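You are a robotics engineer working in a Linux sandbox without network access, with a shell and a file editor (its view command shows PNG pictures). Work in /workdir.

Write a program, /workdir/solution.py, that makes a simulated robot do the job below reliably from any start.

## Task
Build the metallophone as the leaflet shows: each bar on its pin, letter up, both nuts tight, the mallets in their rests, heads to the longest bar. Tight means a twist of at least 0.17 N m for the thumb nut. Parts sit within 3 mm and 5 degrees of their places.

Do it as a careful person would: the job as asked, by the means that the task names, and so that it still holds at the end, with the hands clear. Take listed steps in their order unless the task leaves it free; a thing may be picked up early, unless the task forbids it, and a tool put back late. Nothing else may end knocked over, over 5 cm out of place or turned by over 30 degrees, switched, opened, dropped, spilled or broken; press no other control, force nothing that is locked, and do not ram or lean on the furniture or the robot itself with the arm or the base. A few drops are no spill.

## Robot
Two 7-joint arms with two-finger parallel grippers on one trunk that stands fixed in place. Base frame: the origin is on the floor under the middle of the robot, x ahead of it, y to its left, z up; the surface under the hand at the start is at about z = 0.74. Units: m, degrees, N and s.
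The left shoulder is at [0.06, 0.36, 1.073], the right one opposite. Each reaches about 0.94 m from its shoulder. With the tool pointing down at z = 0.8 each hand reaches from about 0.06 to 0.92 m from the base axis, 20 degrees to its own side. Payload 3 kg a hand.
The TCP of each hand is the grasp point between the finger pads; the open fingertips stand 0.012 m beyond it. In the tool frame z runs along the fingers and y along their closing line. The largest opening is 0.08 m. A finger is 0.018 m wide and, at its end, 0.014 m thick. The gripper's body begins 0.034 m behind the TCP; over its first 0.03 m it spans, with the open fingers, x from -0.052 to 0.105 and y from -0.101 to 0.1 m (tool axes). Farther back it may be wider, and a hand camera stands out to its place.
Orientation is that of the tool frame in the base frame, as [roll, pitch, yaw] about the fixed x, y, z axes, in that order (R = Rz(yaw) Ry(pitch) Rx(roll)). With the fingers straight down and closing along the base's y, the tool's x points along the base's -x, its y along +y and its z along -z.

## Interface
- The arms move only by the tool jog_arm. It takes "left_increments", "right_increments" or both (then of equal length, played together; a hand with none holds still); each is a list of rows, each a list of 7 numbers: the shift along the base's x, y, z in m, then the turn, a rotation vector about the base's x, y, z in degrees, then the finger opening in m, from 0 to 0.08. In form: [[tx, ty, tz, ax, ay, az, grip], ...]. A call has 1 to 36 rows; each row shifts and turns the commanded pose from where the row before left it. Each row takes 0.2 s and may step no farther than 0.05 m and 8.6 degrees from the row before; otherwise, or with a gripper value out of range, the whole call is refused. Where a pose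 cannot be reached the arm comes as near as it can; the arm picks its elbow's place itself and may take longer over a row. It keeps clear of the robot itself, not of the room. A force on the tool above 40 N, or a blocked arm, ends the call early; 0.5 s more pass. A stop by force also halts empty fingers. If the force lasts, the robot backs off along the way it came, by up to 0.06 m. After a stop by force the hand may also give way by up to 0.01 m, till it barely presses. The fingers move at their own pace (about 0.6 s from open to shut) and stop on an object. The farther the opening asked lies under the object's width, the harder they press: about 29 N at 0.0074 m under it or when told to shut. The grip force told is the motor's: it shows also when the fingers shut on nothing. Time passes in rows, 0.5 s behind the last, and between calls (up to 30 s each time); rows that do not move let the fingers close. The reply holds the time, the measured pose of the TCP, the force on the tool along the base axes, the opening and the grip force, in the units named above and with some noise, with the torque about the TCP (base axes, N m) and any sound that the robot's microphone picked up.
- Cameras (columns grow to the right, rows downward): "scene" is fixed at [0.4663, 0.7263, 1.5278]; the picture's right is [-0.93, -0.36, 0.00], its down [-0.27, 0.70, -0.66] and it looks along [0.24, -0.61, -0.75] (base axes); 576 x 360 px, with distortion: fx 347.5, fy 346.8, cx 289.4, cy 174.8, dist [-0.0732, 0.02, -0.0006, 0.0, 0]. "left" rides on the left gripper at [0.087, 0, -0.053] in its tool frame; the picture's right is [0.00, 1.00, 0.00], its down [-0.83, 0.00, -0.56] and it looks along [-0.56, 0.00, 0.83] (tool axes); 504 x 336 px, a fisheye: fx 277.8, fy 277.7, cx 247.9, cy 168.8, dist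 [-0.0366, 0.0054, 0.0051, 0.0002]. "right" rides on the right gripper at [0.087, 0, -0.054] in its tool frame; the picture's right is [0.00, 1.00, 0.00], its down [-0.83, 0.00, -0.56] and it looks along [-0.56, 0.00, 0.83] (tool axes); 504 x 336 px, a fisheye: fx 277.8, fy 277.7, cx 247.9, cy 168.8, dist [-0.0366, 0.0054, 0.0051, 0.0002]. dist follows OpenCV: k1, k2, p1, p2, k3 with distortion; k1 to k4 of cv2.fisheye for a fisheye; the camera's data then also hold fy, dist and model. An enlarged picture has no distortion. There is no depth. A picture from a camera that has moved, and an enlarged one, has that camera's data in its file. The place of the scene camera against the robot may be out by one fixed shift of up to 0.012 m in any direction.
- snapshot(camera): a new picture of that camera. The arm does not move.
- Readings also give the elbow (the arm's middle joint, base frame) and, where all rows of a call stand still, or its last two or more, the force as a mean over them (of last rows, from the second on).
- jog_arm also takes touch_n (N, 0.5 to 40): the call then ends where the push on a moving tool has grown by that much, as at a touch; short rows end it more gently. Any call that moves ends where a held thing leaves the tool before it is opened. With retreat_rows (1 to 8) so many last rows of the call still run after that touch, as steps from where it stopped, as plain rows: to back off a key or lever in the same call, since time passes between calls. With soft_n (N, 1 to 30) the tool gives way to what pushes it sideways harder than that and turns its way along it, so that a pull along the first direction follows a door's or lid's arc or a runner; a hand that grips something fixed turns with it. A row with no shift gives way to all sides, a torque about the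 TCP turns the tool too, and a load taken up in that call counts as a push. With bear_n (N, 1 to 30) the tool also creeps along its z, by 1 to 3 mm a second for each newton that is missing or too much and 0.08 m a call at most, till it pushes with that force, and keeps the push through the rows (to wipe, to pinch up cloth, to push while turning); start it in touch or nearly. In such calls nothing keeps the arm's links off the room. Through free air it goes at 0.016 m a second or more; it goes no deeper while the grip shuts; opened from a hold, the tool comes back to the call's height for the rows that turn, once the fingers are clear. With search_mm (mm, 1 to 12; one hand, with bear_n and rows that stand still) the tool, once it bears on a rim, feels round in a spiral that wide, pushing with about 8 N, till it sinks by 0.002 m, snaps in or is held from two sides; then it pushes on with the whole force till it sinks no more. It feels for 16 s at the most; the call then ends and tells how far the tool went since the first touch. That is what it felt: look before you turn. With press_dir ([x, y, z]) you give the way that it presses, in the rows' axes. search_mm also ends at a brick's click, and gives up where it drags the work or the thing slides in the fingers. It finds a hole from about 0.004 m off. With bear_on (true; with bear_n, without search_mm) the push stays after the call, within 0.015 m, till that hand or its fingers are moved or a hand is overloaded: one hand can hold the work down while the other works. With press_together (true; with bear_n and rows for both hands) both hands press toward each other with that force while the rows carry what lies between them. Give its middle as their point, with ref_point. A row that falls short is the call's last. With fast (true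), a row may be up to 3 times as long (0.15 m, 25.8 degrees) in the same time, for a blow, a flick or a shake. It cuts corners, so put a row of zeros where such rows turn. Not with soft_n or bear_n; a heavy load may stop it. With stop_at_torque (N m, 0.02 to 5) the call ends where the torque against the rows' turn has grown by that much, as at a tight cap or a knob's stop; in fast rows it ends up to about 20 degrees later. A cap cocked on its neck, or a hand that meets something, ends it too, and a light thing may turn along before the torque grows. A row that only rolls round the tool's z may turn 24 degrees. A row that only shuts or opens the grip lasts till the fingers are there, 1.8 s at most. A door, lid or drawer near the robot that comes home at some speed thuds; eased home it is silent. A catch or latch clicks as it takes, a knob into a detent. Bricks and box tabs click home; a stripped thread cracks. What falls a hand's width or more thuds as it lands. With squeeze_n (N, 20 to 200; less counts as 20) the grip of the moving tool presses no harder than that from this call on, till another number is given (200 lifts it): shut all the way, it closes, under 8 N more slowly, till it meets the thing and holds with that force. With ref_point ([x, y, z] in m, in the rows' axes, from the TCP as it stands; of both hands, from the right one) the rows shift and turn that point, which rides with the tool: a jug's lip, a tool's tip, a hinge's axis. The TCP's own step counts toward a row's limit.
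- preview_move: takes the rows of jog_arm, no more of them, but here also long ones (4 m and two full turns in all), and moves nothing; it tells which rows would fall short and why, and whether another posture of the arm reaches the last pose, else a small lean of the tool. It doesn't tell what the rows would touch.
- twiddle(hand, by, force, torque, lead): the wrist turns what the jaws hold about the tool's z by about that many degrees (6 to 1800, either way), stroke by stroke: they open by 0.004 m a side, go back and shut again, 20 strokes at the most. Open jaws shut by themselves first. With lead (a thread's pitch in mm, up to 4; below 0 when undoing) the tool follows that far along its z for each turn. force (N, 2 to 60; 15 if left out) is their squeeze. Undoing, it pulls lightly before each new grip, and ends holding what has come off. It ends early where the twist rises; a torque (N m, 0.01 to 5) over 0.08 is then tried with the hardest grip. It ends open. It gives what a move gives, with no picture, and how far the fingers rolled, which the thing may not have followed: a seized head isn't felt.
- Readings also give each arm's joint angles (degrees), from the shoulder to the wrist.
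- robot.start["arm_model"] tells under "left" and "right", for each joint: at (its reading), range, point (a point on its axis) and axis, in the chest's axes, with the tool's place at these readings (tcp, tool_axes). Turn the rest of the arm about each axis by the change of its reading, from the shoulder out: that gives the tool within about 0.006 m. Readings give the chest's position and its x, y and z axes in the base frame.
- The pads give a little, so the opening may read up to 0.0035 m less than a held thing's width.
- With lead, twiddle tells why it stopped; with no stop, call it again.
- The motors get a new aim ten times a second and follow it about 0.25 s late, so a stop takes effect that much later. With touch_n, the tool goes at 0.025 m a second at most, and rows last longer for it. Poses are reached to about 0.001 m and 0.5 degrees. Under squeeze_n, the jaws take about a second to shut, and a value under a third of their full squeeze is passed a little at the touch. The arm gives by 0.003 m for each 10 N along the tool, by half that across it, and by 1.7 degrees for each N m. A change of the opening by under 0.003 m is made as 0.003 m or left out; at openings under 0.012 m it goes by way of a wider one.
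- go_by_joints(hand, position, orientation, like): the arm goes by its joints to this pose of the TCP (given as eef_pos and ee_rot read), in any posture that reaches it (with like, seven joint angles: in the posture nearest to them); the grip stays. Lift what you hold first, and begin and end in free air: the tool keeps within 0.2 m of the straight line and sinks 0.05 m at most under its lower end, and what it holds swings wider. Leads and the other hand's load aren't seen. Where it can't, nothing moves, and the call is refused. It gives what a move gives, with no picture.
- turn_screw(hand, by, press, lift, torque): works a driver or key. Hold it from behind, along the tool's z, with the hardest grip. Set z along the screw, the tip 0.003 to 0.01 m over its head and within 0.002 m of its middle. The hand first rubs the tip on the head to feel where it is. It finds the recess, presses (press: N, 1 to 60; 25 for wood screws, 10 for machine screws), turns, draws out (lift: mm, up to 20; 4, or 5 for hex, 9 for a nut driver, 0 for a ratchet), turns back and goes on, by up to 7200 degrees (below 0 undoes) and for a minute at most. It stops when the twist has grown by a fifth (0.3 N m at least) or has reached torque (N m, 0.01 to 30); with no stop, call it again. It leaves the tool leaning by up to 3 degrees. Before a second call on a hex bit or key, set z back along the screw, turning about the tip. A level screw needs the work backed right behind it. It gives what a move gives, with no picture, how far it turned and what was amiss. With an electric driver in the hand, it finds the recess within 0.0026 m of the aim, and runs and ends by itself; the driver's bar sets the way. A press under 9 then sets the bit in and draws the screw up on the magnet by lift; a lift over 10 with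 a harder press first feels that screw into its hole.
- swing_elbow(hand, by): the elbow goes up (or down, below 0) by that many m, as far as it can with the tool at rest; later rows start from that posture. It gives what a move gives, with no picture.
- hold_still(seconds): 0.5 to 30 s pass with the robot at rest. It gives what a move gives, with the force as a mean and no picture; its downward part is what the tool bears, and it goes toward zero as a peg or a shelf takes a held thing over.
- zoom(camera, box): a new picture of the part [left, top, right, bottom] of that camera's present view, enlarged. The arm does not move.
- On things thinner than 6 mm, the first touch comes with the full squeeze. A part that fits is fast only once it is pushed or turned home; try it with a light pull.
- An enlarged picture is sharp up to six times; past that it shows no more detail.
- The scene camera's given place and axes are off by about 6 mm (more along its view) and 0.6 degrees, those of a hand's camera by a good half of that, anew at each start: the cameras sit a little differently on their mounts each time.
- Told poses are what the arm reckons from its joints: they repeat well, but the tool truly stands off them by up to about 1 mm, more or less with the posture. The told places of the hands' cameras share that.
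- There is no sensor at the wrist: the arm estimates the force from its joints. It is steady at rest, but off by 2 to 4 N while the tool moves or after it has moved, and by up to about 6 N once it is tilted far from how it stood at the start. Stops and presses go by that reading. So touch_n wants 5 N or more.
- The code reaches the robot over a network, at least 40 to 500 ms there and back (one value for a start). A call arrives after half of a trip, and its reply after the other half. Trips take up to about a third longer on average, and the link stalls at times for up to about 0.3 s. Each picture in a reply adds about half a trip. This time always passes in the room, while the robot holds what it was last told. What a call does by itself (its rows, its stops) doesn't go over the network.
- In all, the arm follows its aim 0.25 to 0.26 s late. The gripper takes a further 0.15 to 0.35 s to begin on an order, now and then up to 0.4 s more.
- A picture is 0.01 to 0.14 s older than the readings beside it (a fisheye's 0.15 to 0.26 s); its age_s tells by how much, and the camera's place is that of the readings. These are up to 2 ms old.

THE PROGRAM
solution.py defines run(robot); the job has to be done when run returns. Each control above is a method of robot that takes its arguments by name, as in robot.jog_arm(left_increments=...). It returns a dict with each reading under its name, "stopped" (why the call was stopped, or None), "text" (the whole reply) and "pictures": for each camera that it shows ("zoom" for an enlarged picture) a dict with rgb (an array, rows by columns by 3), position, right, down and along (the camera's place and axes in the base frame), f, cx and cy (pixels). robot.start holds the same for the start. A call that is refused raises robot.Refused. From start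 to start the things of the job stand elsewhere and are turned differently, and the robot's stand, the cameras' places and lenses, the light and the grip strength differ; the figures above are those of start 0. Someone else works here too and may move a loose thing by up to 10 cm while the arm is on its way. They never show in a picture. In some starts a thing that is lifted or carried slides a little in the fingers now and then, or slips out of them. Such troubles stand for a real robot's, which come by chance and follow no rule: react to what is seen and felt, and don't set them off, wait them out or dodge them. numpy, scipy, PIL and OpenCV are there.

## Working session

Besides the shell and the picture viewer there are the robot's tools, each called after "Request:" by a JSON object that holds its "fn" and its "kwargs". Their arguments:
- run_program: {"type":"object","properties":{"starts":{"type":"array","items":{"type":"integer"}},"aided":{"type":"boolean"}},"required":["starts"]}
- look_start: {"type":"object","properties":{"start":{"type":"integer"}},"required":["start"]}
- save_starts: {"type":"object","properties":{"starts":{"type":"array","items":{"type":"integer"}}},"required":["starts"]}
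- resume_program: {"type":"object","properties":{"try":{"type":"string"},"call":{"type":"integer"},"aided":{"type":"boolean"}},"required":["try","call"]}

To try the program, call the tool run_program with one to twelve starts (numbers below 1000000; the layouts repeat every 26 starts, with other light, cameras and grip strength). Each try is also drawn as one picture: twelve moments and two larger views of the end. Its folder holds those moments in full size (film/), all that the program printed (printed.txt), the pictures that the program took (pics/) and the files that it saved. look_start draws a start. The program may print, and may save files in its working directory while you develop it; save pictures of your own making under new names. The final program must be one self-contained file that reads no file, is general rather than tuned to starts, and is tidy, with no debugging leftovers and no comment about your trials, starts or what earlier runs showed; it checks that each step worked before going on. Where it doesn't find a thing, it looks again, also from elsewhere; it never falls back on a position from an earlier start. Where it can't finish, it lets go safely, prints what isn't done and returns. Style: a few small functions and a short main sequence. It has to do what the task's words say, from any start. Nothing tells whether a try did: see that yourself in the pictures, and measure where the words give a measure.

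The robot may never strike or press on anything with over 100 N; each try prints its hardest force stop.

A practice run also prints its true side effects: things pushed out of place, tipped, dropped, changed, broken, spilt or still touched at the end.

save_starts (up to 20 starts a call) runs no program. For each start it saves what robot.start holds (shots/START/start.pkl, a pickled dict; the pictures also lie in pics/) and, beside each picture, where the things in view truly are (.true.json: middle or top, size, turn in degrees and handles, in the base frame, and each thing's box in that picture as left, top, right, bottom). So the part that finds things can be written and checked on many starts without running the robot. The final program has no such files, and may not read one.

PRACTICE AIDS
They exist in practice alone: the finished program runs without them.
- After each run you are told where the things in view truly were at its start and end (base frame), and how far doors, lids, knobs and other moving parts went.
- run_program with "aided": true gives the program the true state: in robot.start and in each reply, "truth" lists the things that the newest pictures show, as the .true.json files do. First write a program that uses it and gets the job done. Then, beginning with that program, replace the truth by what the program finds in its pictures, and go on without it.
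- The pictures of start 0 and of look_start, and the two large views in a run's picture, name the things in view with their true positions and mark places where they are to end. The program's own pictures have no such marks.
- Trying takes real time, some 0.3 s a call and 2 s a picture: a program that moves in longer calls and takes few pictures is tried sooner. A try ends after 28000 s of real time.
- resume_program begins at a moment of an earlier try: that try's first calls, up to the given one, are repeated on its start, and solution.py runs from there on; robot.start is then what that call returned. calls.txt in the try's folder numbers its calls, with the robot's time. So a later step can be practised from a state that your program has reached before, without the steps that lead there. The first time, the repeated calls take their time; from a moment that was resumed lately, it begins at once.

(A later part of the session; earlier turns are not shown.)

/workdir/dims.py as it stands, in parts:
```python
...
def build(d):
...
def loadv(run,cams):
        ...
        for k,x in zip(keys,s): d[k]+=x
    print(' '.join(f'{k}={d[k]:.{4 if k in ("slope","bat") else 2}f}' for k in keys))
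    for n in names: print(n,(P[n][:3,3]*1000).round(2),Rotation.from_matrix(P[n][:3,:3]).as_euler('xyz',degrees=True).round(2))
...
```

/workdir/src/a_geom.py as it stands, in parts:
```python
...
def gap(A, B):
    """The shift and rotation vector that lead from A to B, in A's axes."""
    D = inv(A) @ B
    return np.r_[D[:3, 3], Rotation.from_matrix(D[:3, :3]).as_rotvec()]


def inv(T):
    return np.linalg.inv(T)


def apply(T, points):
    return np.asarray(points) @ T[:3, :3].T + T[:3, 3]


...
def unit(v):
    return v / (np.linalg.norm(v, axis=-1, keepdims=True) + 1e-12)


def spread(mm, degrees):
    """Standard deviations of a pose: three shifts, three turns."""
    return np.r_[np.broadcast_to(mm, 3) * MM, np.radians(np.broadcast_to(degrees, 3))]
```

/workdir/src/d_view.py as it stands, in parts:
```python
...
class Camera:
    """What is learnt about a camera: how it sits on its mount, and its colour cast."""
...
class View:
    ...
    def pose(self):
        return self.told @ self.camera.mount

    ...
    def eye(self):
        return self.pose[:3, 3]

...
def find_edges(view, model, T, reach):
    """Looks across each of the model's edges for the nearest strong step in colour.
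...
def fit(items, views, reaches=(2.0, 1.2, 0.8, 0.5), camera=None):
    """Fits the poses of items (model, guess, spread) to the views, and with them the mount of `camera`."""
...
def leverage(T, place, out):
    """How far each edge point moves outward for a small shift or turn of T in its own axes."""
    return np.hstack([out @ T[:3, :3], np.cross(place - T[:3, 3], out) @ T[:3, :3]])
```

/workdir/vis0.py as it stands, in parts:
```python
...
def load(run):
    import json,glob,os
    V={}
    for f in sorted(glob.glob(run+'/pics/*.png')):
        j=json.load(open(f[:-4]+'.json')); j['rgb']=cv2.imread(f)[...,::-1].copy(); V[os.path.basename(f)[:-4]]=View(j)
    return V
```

View /workdir/tmp/a.png

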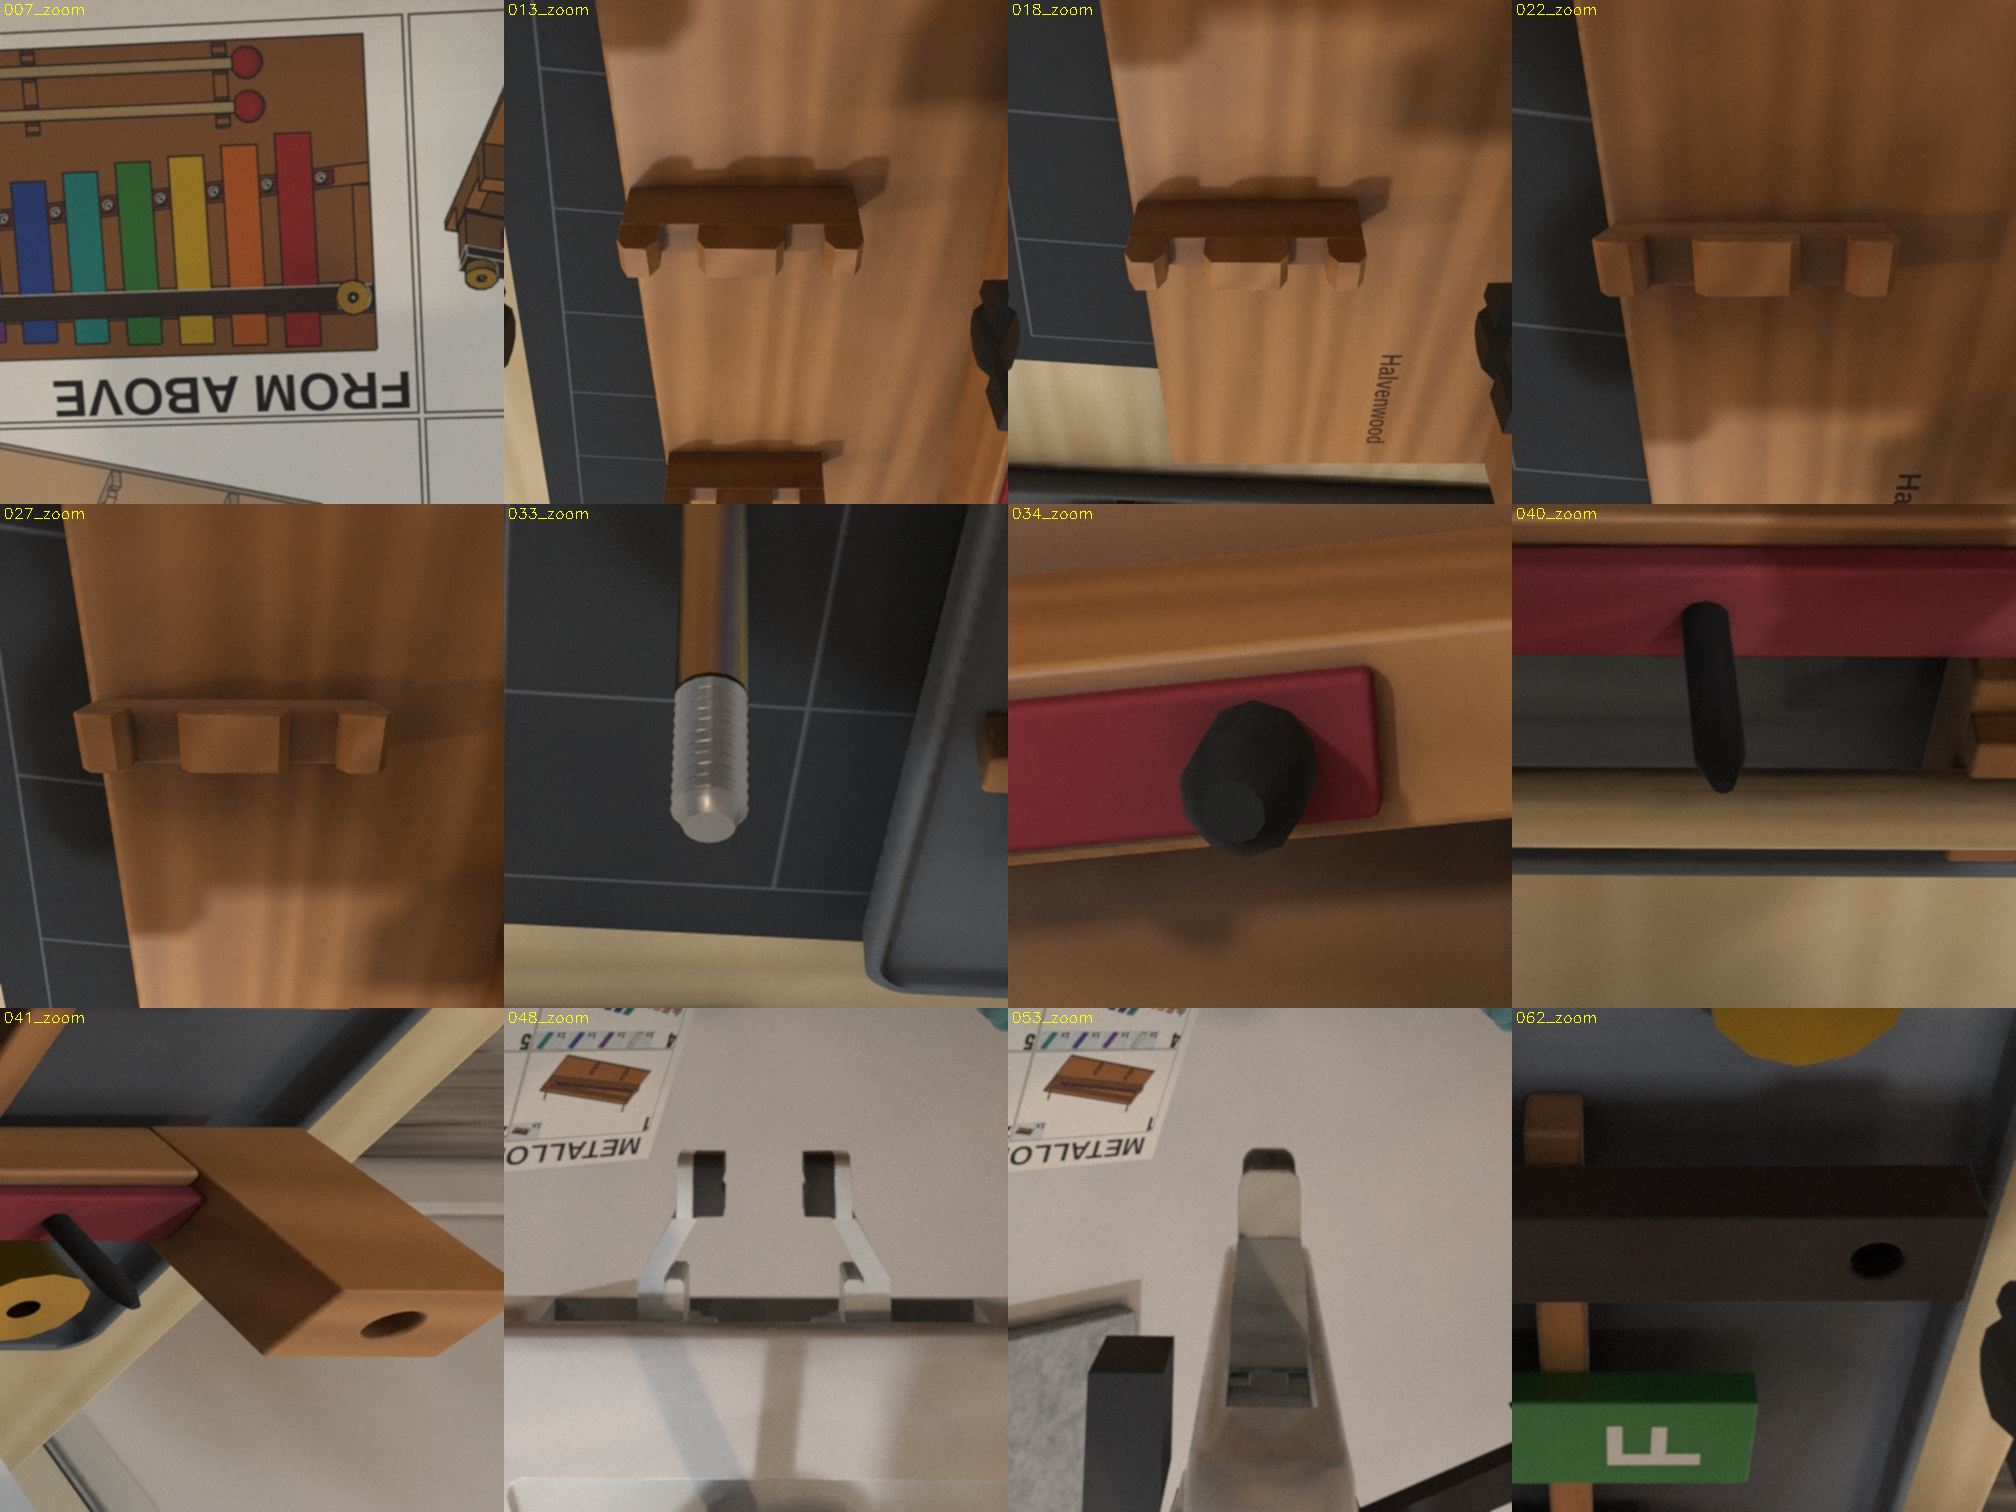

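```bash
cd /workdir; cat > cal2.py <<'E'
from dims import *
import pickle
d,P,mount=pickle.load(open('tmp/dims.pkl','rb'))
cams={'left':Camera(),'right':Camera()}; cams['left'].mount=mount
V=loadv('runs/009_start19',cams)
F=pose((.7358,.0783,.74),-83.85)
def ray(v,u,w):
    l=v.lens; return v.eye,unit(v.pose[:3,:3]@[(u%504-l['cx'])/l['f'],(w%504-l['cy'])/l['f'],1])
def tri(o):
    A=np.zeros((3,3));b=np.zeros(3)
    for k,u,v in o:
        p,dd=ray(V[k+'_zoom'],u,v); M=np.eye(3)-np.outer(dd,dd); A+=M;b+=M@p
    return (apply(inv(F),np.linalg.solve(A,b))*1000).round(1)
for n,o in {'r0 mid top back L':[('013',706,277),('027',187,772)],'r0 mid top back R':[('013',776,277),('027',278,772)],'r0 mid top front L':[('013',704,247),('027',187,715)],
 'r0 foot L':[('013',628,186),('027',92,699)],'r0 foot R':[('013',854,186),('027',376,699)],
 'r0 notch floor midL':[('013',701,224),('027',187,704)],'r0 notch floor midR':[('013',780,224),('027',284,704)],'r0 notch floor L':[('013',662,224),('027',135,704)],'r0 notch floor R':[('013',822,224),('027',335,704)],
 'r1 mid top back L':[('018',1212,290),('022',1700,296)],'r1 mid top back R':[('018',1280,290),('022',1790,296)],'r1 mid top front L':[('018',1210,262),('022',1700,241)],
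 'r1 foot L':[('018',1137,199),('022',1609,223)],'r1 foot R':[('018',1358,199),('022',1884,223)],
 }.items(): print(n,tri(o))
def onx(k,u,w,n,c):
    p,dd=ray(V[k+'_zoom'],u,w); p=apply(inv(F),p); dd=dd@F[:3,:3]; return ((p+dd*(c/1000-p[n])/dd[n])*1000).round(1)
print('stud top centre',onx('033',707,827,1,72),'L',onx('033',682,827,1,72),'R',onx('033',734,827,1,72),'shoulder',onx('033',670,803,1,72),onx('033',748,803,1,72),'thread foot',onx('033',675,695,1,72),onx('033',747,695,1,72))
print('peg top',onx('034',1235,812,1,-13.2),onx('034',1205,812,1,-13.2),onx('034',1265,812,1,-13.2),'sh',onx('034',1181,785,1,-13.2),onx('034',1308,800,1,-13.2),'foot',onx('034',1252,755,1,-13.2))
for y,z in ((1152,0),(1216,0),(1296,0)):
    pass
# leaflet
im=V['007_zoom'].lens['rgb']
src=np.float32([[362.5,34],[377.5,348.5],[353.5,297]])
cv2.imwrite('tmp/a.png',cv2.resize(im[:380,:420,::-1],None,fx=3,fy=3,interpolation=cv2.INTER_CUBIC))
E
python3 cal2.py; python3 -c "
import cv2,numpy as np
im=cv2.imread('/workdir/runs/005_start18/pics/006_zoom.png')[::-1,::-1][100:310,80:400]
a=cv2.imread('/workdir/tmp/a.png')
b=cv2.resize(im,None,fx=4,fy=4,interpolation=cv2.INTER_CUBIC)
cv2.imwrite('/workdir/tmp/b.png',b)"
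```

```text
r0 mid top back L [-80.4 -88.1  32.2]
r0 mid top back R [-80.5 -71.1  32.2]
r0 mid top front L [-90.  -87.8  31.4]
r0 foot L [ -90.1 -109.4   11. ]
r0 foot R [-90.3 -50.2  11.1]
r0 notch floor midL [-90.9 -88.7  25.1]
r0 notch floor midR [-91.  -70.1  25.1]
r0 notch floor L [-90.9 -98.2  25.1]
r0 notch floor R [-91.1 -60.3  25.1]
r1 mid top back L [ 54.5 -88.3  32.4]
r1 mid top back R [ 54.5 -71.3  32.3]
r1 mid top front L [ 44.6 -88.   32.2]
r1 foot L [  45.1 -109.5   10.6]
r1 foot R [ 45.2 -50.1  10.3]
stud top centre [-169.5   72.    89.1] L [-167.6   72.    89.1] R [-171.6   72.    89.1] shoulder [-166.6   72.    87. ] [-172.7   72.    87.1] thread foot [-166.7   72.    77.1] [-172.7   72.    77.1]
peg top [-151.8  -13.2   60.1] [-149.9  -13.2   60.1] [-153.7  -13.2   60.2] sh [-147.4  -13.2   54.7] [-156.1  -13.2   57.9] foot [-151.1  -13.2   48.2]
```

View /workdir/tmp/b.png

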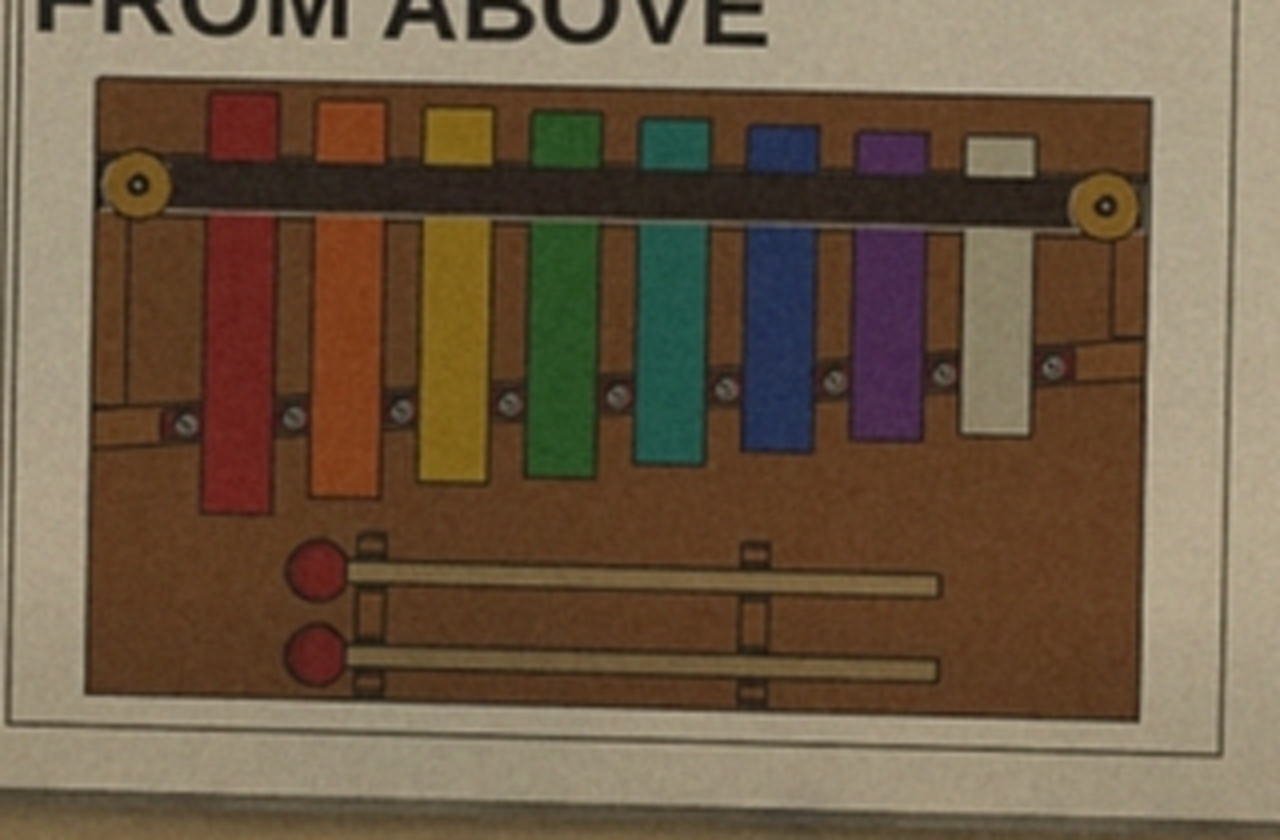

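```bash
cd /workdir; cat > dims2.py <<'E'
from dims import *
import pickle
from scipy.spatial import cKDTree
d,P,mount=pickle.load(open('tmp/dims.pkl','rb'))
d.update(base=10,r1=50,ry=-80,rz=24,pitch=38,studx=171,study=72,bw=25,bh=6,rl_=368,rw_=18,nh=13,mb=11,mr=4,ml=-115,blkh=33,bwz=34,rl=60,rw=10,r0=-85)
fixed=('pitch','bw','rl_','rw_','nh','mb','ml','L4','L5','L6','L7','studs','mx','sh','shole','base','study','rl','rw','r0','r1','ry','rz','blkh')
cams={'left':Camera(),'right':Camera()}; cams['left'].mount=mount
G={}
for run in ('006','009'):
    for n,v in loadv(f'runs/{run}_start19',cams).items():
        if v.hand=='left' and 'zoom' in n: G.setdefault((run,)+tuple(np.round(v.eye/0.02)),[]).append(v)
G=list(G.values()); print(len(G))
PP={}
for it in range(5):
    M=build(d); keys=[k for k in d if k not in fixed]
    Ms={k:build({**d,k:d[k]+1e-4}) for k in keys}
    H=np.eye(len(keys))*.5; b=np.zeros(len(keys))
    for n in P:
        m=M[n]; dr={k:(Ms[k][n].rows-m.rows)/1e-4 for k in keys if len(Ms[k][n].rows)==len(m.rows)}
        for gi,Z in enumerate(G):
            T=fit([(m,PP.get((n,gi),P[n]),spread(1.5,.2))],Z,(1.5,1) if it==0 else (.7,))[0]; PP[n,gi]=T
            W=apply(T,m.rows[:,:3]); JJ=[];ww=[];oo=[]
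            for v in Z:
                pl,o,off,cl,px=find_edges(v,m,T,0.0012 if it<2 else 0.0007)
                if not len(pl): continue
                t=m.rows[:,3:6]@T[:3,:3].T; Wp=W+unit(np.cross(unit(W-v.eye),t))*m.rows[:,6:7]
                idx=cKDTree(Wp).query(pl)[1]
                J=np.array([np.sum(dr[k][idx,:3]@T[:3,:3].T*o,1)+dr[k][idx,6] if k in dr else 0*off for k in keys]).T*1000
                J[:,keys.index('slope')]/=300; J[:,keys.index('bat')]/=100
                JJ.append(np.c_[J,leverage(T,pl,o)*[1,1,1,10,10,10]]); ww.append(cl**2/(1+(off*1000/(0.6 if it<2 else 0.3))**2)); oo.append(off*1000)
            if not JJ: continue
            J=np.vstack(JJ);w=np.concatenate(ww);o=np.concatenate(oo); A=J.T*w@J; c=J.T*w@o; K=len(keys)
            I=np.linalg.inv(A[K:,K:]+np.diag([.5,.5,.5,5,5,5])); H+=A[:K,:K]-A[:K,K:]@I@A[K:,:K]; b+=c[:K]-A[:K,K:]@I@c[K:]
    s=np.linalg.solve(H,b); s[keys.index('slope')]/=300; s[keys.index('bat')]/=100
    for k,x in zip(keys,s): d[k]+=x
    if it>2: print(' '.join(f'{k}={d[k]:.{4 if k in ("slope","bat") else 2}f}' for k in keys))
for gi,Z in enumerate(G): print(Z[0].eye.round(2),{n:(gap(P[n],PP[n,gi])*np.r_[[1000]*3,[57.3]*3]).round(2).tolist() for n in ('frame','rail')})
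E
time python3 dims2.py
```

```text
20
bw0=60.98 bw1=82.79 bwz=33.74 fy=1.22 slope=0.0909 fww=13.73 fwz=45.01 fz=48.39 fw=9.80 fl=320.71 pegr=3.85 pegs=56.00 studx=170.03 studr=2.99 rh=10.55 rf=13.79 rfw=11.83 blk=28.01 rhole=3.73 pinr=2.00 pins=26.00 bhole=3.13 bat=0.2761 nr=12.32 nhole=3.18 mr=3.98 bh=5.75 L0=141.34 L1=134.21 L2=122.69 L3=108.92
bw0=61.01 bw1=82.80 bwz=33.74 fy=1.24 slope=0.0908 fww=13.74 fwz=45.02 fz=48.39 fw=9.75 fl=320.67 pegr=3.85 pegs=56.00 studx=169.99 studr=2.99 rh=10.52 rf=13.77 rfw=11.82 blk=28.02 rhole=3.73 pinr=2.00 pins=26.00 bhole=3.13 bat=0.2761 nr=12.32 nhole=3.18 mr=3.98 bh=5.75 L0=141.36 L1=134.17 L2=122.69 L3=108.94
[0.63 0.08 1.06] {'frame': [0.46, -1.47, 0.32, 0.28, 0.06, -0.01], 'rail': [-0.91, 0.61, -0.66, 0.02, 0.03, 0.02]}
[0.63 0.08 1.06] {'frame': [0.05, -0.09, 0.42, 0.41, 0.04, 0.02], 'rail': [0.0, 0.0, 0.0, -0.0, -0.0, -0.0]}
[0.61 0.22 0.98] {'frame': [-0.08, 0.05, 0.66, 0.46, 0.01, -0.02], 'rail': [0.0, 0.0, 0.0, -0.0, -0.0, -0.0]}
[0.61 0.22 0.99] {'frame': [0.03, -0.11, 0.3, 0.38, 0.06, 0.05], 'rail': [0.0, 0.0, 0.0, -0.0, -0.0, -0.0]}
[0.74 0.19 1.04] {'frame': [0.3, -0.04, 0.66, 0.38, -0.34, 0.12], 'rail': [0.0, 0.0, 0.0, -0.0, -0.0, -0.0]}
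[0.79 0.1  1.04] {'frame': [-0.19, -0.4, 0.48, 0.06, -0.19, 0.13], 'rail': [0.62, 0.6, 0.75, -0.02, 0.06, -0.04]}
[ 0.68 -0.06  1.04] {'frame': [0.19, -0.14, 0.55, 0.19, 0.06, -0.01], 'rail': [-0.01, -0.55, 0.04, 0.09, 0.05, -0.05]}
[0.76 0.31 1.02] {'frame': [-0.0, 0.0, 0.0, 0.0, -0.0, -0.0], 'rail': [-1.08, 1.95, -0.58, 0.14, -0.17, 0.04]}
[0.76 0.31 1.02] {'frame': [-0.0, 0.0, 0.0, 0.0, -0.0, -0.0], 'rail': [0.03, -0.12, 0.83, 0.25, 0.05, -0.04]}
[0.67 0.4  1.04] {'frame': [-0.0, 0.0, 0.0, 0.0, -0.0, -0.0], 'rail': [-0.23, 0.17, 0.14, 0.24, -0.48, -0.02]}
[0.67 0.4  1.03] {'frame': [-0.0, 0.0, 0.0, 0.0, -0.0, -0.0], 'rail': [-0.17, 0.12, 0.13, 0.28, -0.22, 0.03]}
[0.57 0.42 0.96] {'frame': [-0.0, 0.0, 0.0, 0.0, -0.0, -0.0], 'rail': [-0.29, -0.1, 1.01, 0.08, 0.08, 0.01]}
[0.76 0.53 1.02] {'frame': [0.31, 0.46, 0.38, 0.02, 0.02, -0.04], 'rail': [-0.23, 0.14, 0.68, -0.06, -0.03, 0.01]}
[0.73 0.   0.92] {'frame': [-0.0, 0.0, 0.0, 0.0, -0.0, -0.0], 'rail': [0.0, 0.0, 0.0, -0.0, -0.0, -0.0]}
[0.64 0.27 0.87] {'frame': [0.35, -0.46, -0.33, -0.01, -0.03, -0.07], 'rail': [0.0, 0.0, 0.0, -0.0, -0.0, -0.0]}
[0.65 0.14 0.87] {'frame': [-1.03, -0.41, 0.79, 0.11, -0.27, 0.04], 'rail': [0.0, 0.0, 0.0, -0.0, -0.0, -0.0]}
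[0.66 0.04 0.87] {'frame': [-0.09, -0.57, -0.48, 0.03, 0.0, -0.07], 'rail': [0.0, 0.0, 0.0, -0.0, -0.0, -0.0]}
[0.65 0.17 0.87] {'frame': [0.92, -0.49, -0.23, 0.02, 0.01, -0.06], 'rail': [0.0, 0.0, 0.0, -0.0, -0.0, -0.0]}
[0.67 0.24 0.91] {'frame': [0.08, -0.76, 0.65, 0.04, 0.11, -0.05], 'rail': [0.0, 0.0, 0.0, -0.0, -0.0, -0.0]}
[0.76 0.32 0.86] {'frame': [-0.0, 0.0, 0.0, 0.0, -0.0, -0.0], 'rail': [0.34, -0.11, 0.83, 0.06, 0.05, 0.07]}
real	0m24.712s
user	0m27.218s
sys	0m0.485s
```

```bash
cd /workdir && ls -la . src runs && cat src/a_geom.py src/b_model.py src/d_view.py
```

```text
.:
total 76
drwxr-xr-x  8 agent agent 4096 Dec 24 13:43 .
drwxr-xr-x 22 root  root  4096 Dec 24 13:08 ..
-rw-r--r--  1 agent agent 1503 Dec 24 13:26 cal0.py
-rw-r--r--  1 agent agent 2528 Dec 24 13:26 cal1.py
-rw-r--r--  1 agent agent 2125 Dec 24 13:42 cal2.py
-rw-r--r--  1 agent agent 5775 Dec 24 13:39 dims.py
-rw-r--r--  1 agent agent 2445 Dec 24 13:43 dims2.py
-rw-r--r--  1 agent agent 1398 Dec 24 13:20 lib0.py
-rw-r--r--  1 agent agent  791 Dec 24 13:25 mont.py
drwxr-xr-x  2 agent agent 4096 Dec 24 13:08 pics
drwxr-xr-x  9 agent agent 4096 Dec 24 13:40 runs
drwxr-xr-x 28 agent agent 4096 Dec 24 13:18 shots
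-rw-r--r--  1 agent agent 3383 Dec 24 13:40 solution.py
drwxr-xr-x  2 agent agent 4096 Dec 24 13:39 src
drwxr-xr-x  3 agent agent 4096 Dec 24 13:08 start0
drwxr-xr-x  2 agent agent 4096 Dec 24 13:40 tmp
-rw-r--r--  1 agent agent  259 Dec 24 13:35 truth.py
-rw-r--r--  1 agent agent 1884 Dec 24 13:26 vis0.py

runs:
total 36
drwxr-xr-x 9 agent agent 4096 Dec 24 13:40 .
drwxr-xr-x 8 agent agent 4096 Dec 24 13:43 ..
drwxr-xr-x 3 agent agent 4096 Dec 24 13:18 003_start1
drwxr-xr-x 4 agent agent 4096 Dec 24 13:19 004_start18
drwxr-xr-x 4 agent agent 4096 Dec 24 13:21 005_start18
drwxr-xr-x 4 agent agent 4096 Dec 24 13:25 006_start19
drwxr-xr-x 4 agent agent 4096 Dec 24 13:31 007_start0
drwxr-xr-x 4 agent agent 4096 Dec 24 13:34 008_start0
drwxr-xr-x 4 agent agent 4096 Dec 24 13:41 009_start19

src:
total 28
drwxr-xr-x 2 agent agent 4096 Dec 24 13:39 .
drwxr-xr-x 8 agent agent 4096 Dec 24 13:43 ..
-rw-r--r-- 1 agent agent 1879 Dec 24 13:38 a_geom.py
-rw-r--r-- 1 agent agent 4942 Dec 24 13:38 b_model.py
-rw-r--r-- 1 agent agent 5550 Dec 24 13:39 d_view.py
"""Builds the metallophone as its leaflet shows, with the two hand cameras as the only sensors of place.

Every part is an edge model that is fitted to pictures. A part's own axes are: x along it (toward
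a bar's hole or a mallet's head), z up, origin in the middle of its underside. Poses are 4 x 4
matrices in the base frame, in metres; the drawings of the parts are in millimetres.
"""
import cv2
import numpy as np
from scipy.spatial.transform import Rotation

MM = 1e-3
TABLE = 0.74
UP = np.array([0.0, 0.0, 1.0])


# ---------------------------------------------------------------- poses

def pose(at=(0, 0, 0), yaw=0.0, pitch=0.0, roll=0.0):
    T = np.eye(4)
    T[:3, :3] = Rotation.from_euler("xyz", [roll, pitch, yaw], degrees=True).as_matrix()
    T[:3, 3] = at
    return T


def pose_mm(x=0.0, y=0.0, z=0.0, **turn):
    return pose(np.array([x, y, z]) * MM, **turn)


def twist(step):
    """The pose of a shift and a rotation vector (m, rad)."""
    T = pose(step[:3])
    T[:3, :3] = Rotation.from_rotvec(step[3:]).as_matrix()
    return T


def gap(A, B):
    """The shift and rotation vector that lead from A to B, in A's axes."""
    D = inv(A) @ B
    return np.r_[D[:3, 3], Rotation.from_matrix(D[:3, :3]).as_rotvec()]


def inv(T):
    return np.linalg.inv(T)


def apply(T, points):
    return np.asarray(points) @ T[:3, :3].T + T[:3, 3]


def raised(T, dz):
    return pose((0, 0, dz)) @ T


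def yaw_of(T):
    return np.degrees(np.arctan2(T[1, 0], T[0, 0]))


def tilt_of(T):
    return np.degrees(np.arccos(np.clip(T[2, 2], -1, 1)))


def wrap(angle):
    return (angle + 180) % 360 - 180


def unit(v):
    return v / (np.linalg.norm(v, axis=-1, keepdims=True) + 1e-12)


def spread(mm, degrees):
    """Standard deviations of a pose: three shifts, three turns."""
    return np.r_[np.broadcast_to(mm, 3) * MM, np.radians(np.broadcast_to(degrees, 3))]


# ---------------------------------------------------------------- the parts

class Model:
    """Points along a part's edges, and the boxes that make up its bulk.

    A row holds: place, tangent, radius (of a round body's outline), the normals of the face that
    the edge bounds and of the face beyond it. `paint` tells the colour inside each edge.
    """

    def __init__(self):
        self.rows, self.paint, self.boxes = np.zeros((0, 13)), np.zeros(0, object), []

    def add(self, paint, place, tangent, radius=0.0, face=(0, 0, 0), beyond=(0, 0, 0)):
        place = np.atleast_2d(place) * MM
        columns = [np.broadcast_to(v, (len(place), n)) for v, n in
                   ((unit(np.asarray(tangent, float)), 3), (radius * MM, 1), (face, 3), (beyond, 3))]
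        self.rows = np.vstack([self.rows, np.hstack([place] + columns)])
        self.paint = np.r_[self.paint, [paint] * len(place)]

    def line(self, paint, a, b, step=4.0, **more):
        a, b = np.asarray(a, float), np.asarray(b, float)
        n = max(1, round(np.linalg.norm(b - a) / step))
        self.add(paint, a + np.outer((np.arange(n) + 0.5) / n, b - a), b - a, **more)

    def solid(self, middle, size, yaw=0.0):
        self.boxes.append((pose_mm(*middle, yaw=yaw), np.array(size) * MM / 2))

    def box(self, paint, middle, size, yaw=0.0, step=4.0, flat=False):
        """A box; with `flat`, only the rim of its top."""
        self.solid(middle, size, yaw)
        axes = pose(yaw=yaw)[:3, :3].T
        sides = [(s * axes[i], size[i] / 2, i) for i in range(3) for s in (1, -1)]
        for face, depth, i in sides[4:5] if flat else sides:
            for beyond, width, j in sides:
                if i != j:
                    centre = middle + face * depth + beyond * width
                    half = np.cross(face, beyond) * size[3 - i - j] / 2
                    self.line(paint, centre - half, centre + half, step, face=face, beyond=-face if flat else beyond)

    def circle(self, paint, middle, radius, count=16, solid_to=0):
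        """A level circle; solid_to = -1 or 1 makes it the top or bottom rim of a cylinder."""
        turn = (np.arange(count) + 0.5) * 2 * np.pi / count
        out = np.c_[np.cos(turn), np.sin(turn), 0 * turn]
        along = np.cross(UP, out)
        if solid_to > 0:
            self.add(paint, middle + radius * out, along, face=out, beyond=-UP)
        else:
            self.add(paint, middle + radius * out, along, face=UP, beyond=out if solid_to else -UP)

    def rod(self, paint, a, b, radius, step=3.0):
        self.line(paint, a, b, step, radius=radius)
        self.line(paint, b, a, step, radius=radius)

    def post(self, paint, x, y, foot, shoulder, radius):
        """An upright cylinder."""
        self.rod(paint, (x, y, foot), (x, y, shoulder), radius, 2.0)
        self.circle(paint, (x, y, foot), radius, 12, solid_to=1)
        self.solid((x, y, (foot + shoulder) / 2), (1.5 * radius, 1.5 * radius, shoulder - foot))

    def ball(self, paint, middle, radius, count=24):
        turn = np.arange(count) * 2 * np.pi / count
        self.add(paint, np.tile(middle, (count, 1)), np.c_[np.cos(turn), np.sin(turn), 0 * turn], radius)

    def including(self, other, T):
        """This model with another one fixed to it at T."""
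        both, rows = Model(), other.rows.copy()
        rows[:, :3] = apply(T, rows[:, :3])
        for k in (3, 7, 10):
            rows[:, k:k + 3] = rows[:, k:k + 3] @ T[:3, :3].T
        both.rows, both.paint = np.vstack([self.rows, rows]), np.r_[self.paint, other.paint]
        both.boxes = self.boxes + other.solids(T)
        return both

    def solids(self, T):
        return [(T @ box, half) for box, half in self.boxes]

    def edges(self, T, eye, hiders=()):
        """The edge points that show from `eye`: place, outward direction, paint, and whether on the outline."""
        R = T[:3, :3].T
        place, tangent = apply(T, self.rows[:, :3]), self.rows[:, 3:6] @ R
        sight = unit(place - eye)
        out = unit(np.cross(sight, tangent))
        place = place + out * self.rows[:, 6:7]
        shows = np.sum(self.rows[:, 7:10] @ R * sight, 1) <= 0
        outline = np.sum(self.rows[:, 10:13] @ R * sight, 1) >= 0
        shows[shows] = ~hidden(place[shows], eye, self.solids(T), -0.3 * MM)
        shows[shows] = ~hidden(place[shows], eye, hiders, 0.0)
        return place[shows], out[shows], self.paint[shows], outline[shows]


def hidden(points, eye, boxes, margin):
    """Whether the line from `eye` to each point runs through one of the boxes."""
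    hit = np.zeros(len(points), bool)
    for T, half in boxes:
        start, ray = (eye - T[:3, 3]) @ T[:3, :3], (points - eye) @ T[:3, :3] + 1e-12
        a, b = (-half - margin - start) / ray, (half + margin - start) / ray
        enter, leave = np.minimum(a, b).max(1), np.maximum(a, b).min(1)
        hit |= (enter < leave) & (enter < 1) & (leave > 0)
    return hit


# ---------------------------------------------------------------- pictures

class Camera:
    """What is learnt about a camera: how it sits on its mount, and its colour cast."""

    def __init__(self):
        self.mount, self.cast = np.eye(4), np.zeros(2)


class View:
    """One picture, with the boxes that hide things in it."""

    def __init__(self, picture, camera, hiders=()):
        self.lens, self.camera, self.hiders = picture, camera, list(hiders)
        self.told = pose(picture["position"])
        axes = np.array([picture["right"], picture["down"], picture["along"]]).T
        self.told[:3, :3] = Rotation.from_matrix(axes).as_matrix()
        self.rgb = cv2.GaussianBlur(picture["rgb"].astype(np.float32), (0, 0), 0.7)

    @property
    def pose(self):
        return self.told @ self.camera.mount

    @property
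    def eye(self):
        return self.pose[:3, 3]

    def pixels(self, points):
        T, lens = self.pose, self.lens
        q = (points - T[:3, 3]) @ T[:3, :3]
        if lens.get("model") == "fisheye":
            side = np.hypot(q[..., 0], q[..., 1]) + 1e-12
            angle = np.arctan2(side, q[..., 2])
            scale = angle * np.polyval([*lens["dist"][::-1], 1], angle ** 2) / side
        else:
            scale = 1 / np.maximum(q[..., 2], 1e-6)
        return q[..., :2] * scale[..., None] * (lens["f"], lens.get("fy", lens["f"])) + (lens["cx"], lens["cy"])

    def shows(self, points, border=3):
        uv = self.pixels(points)
        return np.all((uv > border) & (uv < np.array(self.rgb.shape[1::-1]) - 1 - border), -1)

    def read(self, image, points):
        """The image's values at a two-dimensional array of points."""
        uv = self.pixels(points).astype(np.float32)
        return cv2.remap(image, uv[..., 0], uv[..., 1], cv2.INTER_LINEAR, borderMode=cv2.BORDER_REPLICATE)


def find_edges(view, model, T, reach):
    """Looks across each of the model's edges for the nearest strong step in colour.

    Gives the edge points, their outward directions, how far out the step lies, how clear it is
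    (0 to 1) and the size of a pixel there.
    """
    place, out, _, _ = model.edges(T, view.eye, view.hiders)
    keep = view.shows(place, 6)
    place, out = place[keep], out[keep]
    if not len(place):
        return place, out, np.zeros(0), np.zeros(0), np.zeros(0)
    pixel = 1e-5 / np.linalg.norm(view.pixels(place + 1e-5 * out) - view.pixels(place), axis=1)
    span = np.maximum(reach, 1.5 * pixel)
    count = int(np.clip(np.median(span / pixel) * 2, 4, 24))
    ticks = np.arange(-count - 1, count + 2) / count
    across = place[:, None] + (ticks * span[:, None])[..., None] * out[:, None]
    lever = (np.maximum(pixel, span / count)[:, None] * out)[:, None]
    along = (np.cross(out, unit(place - view.eye)) * 1.5 * pixel[:, None])[:, None]
    step = sum(view.read(view.rgb, across + k * along + lever) - view.read(view.rgb, across + k * along - lever)
               for k in (-1, 0, 1))
    strength = np.linalg.norm(step, axis=2) / 3
    before, here, after = strength[:, :-2], strength[:, 1:-1], strength[:, 2:]
    merit = np.where((here >= before) & (here >= after), here / (here + 25) * np.exp(-ticks[1:-1] ** 2), 0)
    best = np.arange(len(place)), merit.argmax(1)
    bend = np.minimum(before[best] - 2 * here[best] + after[best], -1e-6)
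    offset = (ticks[1:-1][best[1]] + np.clip((before[best] - after[best]) / bend / 2, -1, 1) / count) * span
    clear = np.where(merit[best] > 0, here[best] ** 2 / (here[best] ** 2 + 10 ** 2), 0)
    return place, out, offset, clear, pixel


def fit(items, views, reaches=(2.0, 1.2, 0.8, 0.5), camera=None):
    """Fits the poses of items (model, guess, spread) to the views, and with them the mount of `camera`."""
    guesses = [guess for _, guess, _ in items] + ([np.eye(4)] if camera else [])
    poses = guesses[:len(items)] + ([camera.mount] if camera else [])
    firmness = np.concatenate([s for _, _, s in items] + ([spread(5, 0.5)] if camera else [])) ** -2
    for reach in np.array(reaches) * MM:
        rows, offsets, weights, scatter = [], [], [], []
        for view in views:
            for i, (model, _, _) in enumerate(items):
                place, out, offset, clear, pixel = find_edges(view, model, poses[i], reach)
                row = np.zeros((len(place), len(firmness)))
                row[:, 6 * i:6 * i + 6] = leverage(poses[i], place, out)
                if camera:
                    row[:, -6:] = -leverage(view.pose, place, out)
                rows.append(row)
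                offsets.append(offset)
                weights.append(clear / (0.3 * MM + pixel) ** 2)
                scatter.append(np.maximum(reach / 4, pixel / 2))
        rows, offsets, weights, scatter = map(np.concatenate, (rows, offsets, weights, scatter))
        back = np.concatenate([gap(T, guess) for T, guess in zip(poses, guesses)])
        step = np.zeros(len(firmness))
        for slack in (4, 2, 1, 1, 1):
            weighted = rows.T * weights / (1 + ((offsets - rows @ step) / scatter / slack) ** 2) ** 2
            step = np.linalg.solve(weighted @ rows + np.diag(firmness), weighted @ offsets + firmness * back)
        poses = [T @ twist(s) for T, s in zip(poses, step.reshape(-1, 6))]
        if camera:
            camera.mount = poses[-1]
    return poses[:len(items)]


def leverage(T, place, out):
    """How far each edge point moves outward for a small shift or turn of T in its own axes."""
    return np.hstack([out @ T[:3, :3], np.cross(place - T[:3, 3], out) @ T[:3, :3]])
```

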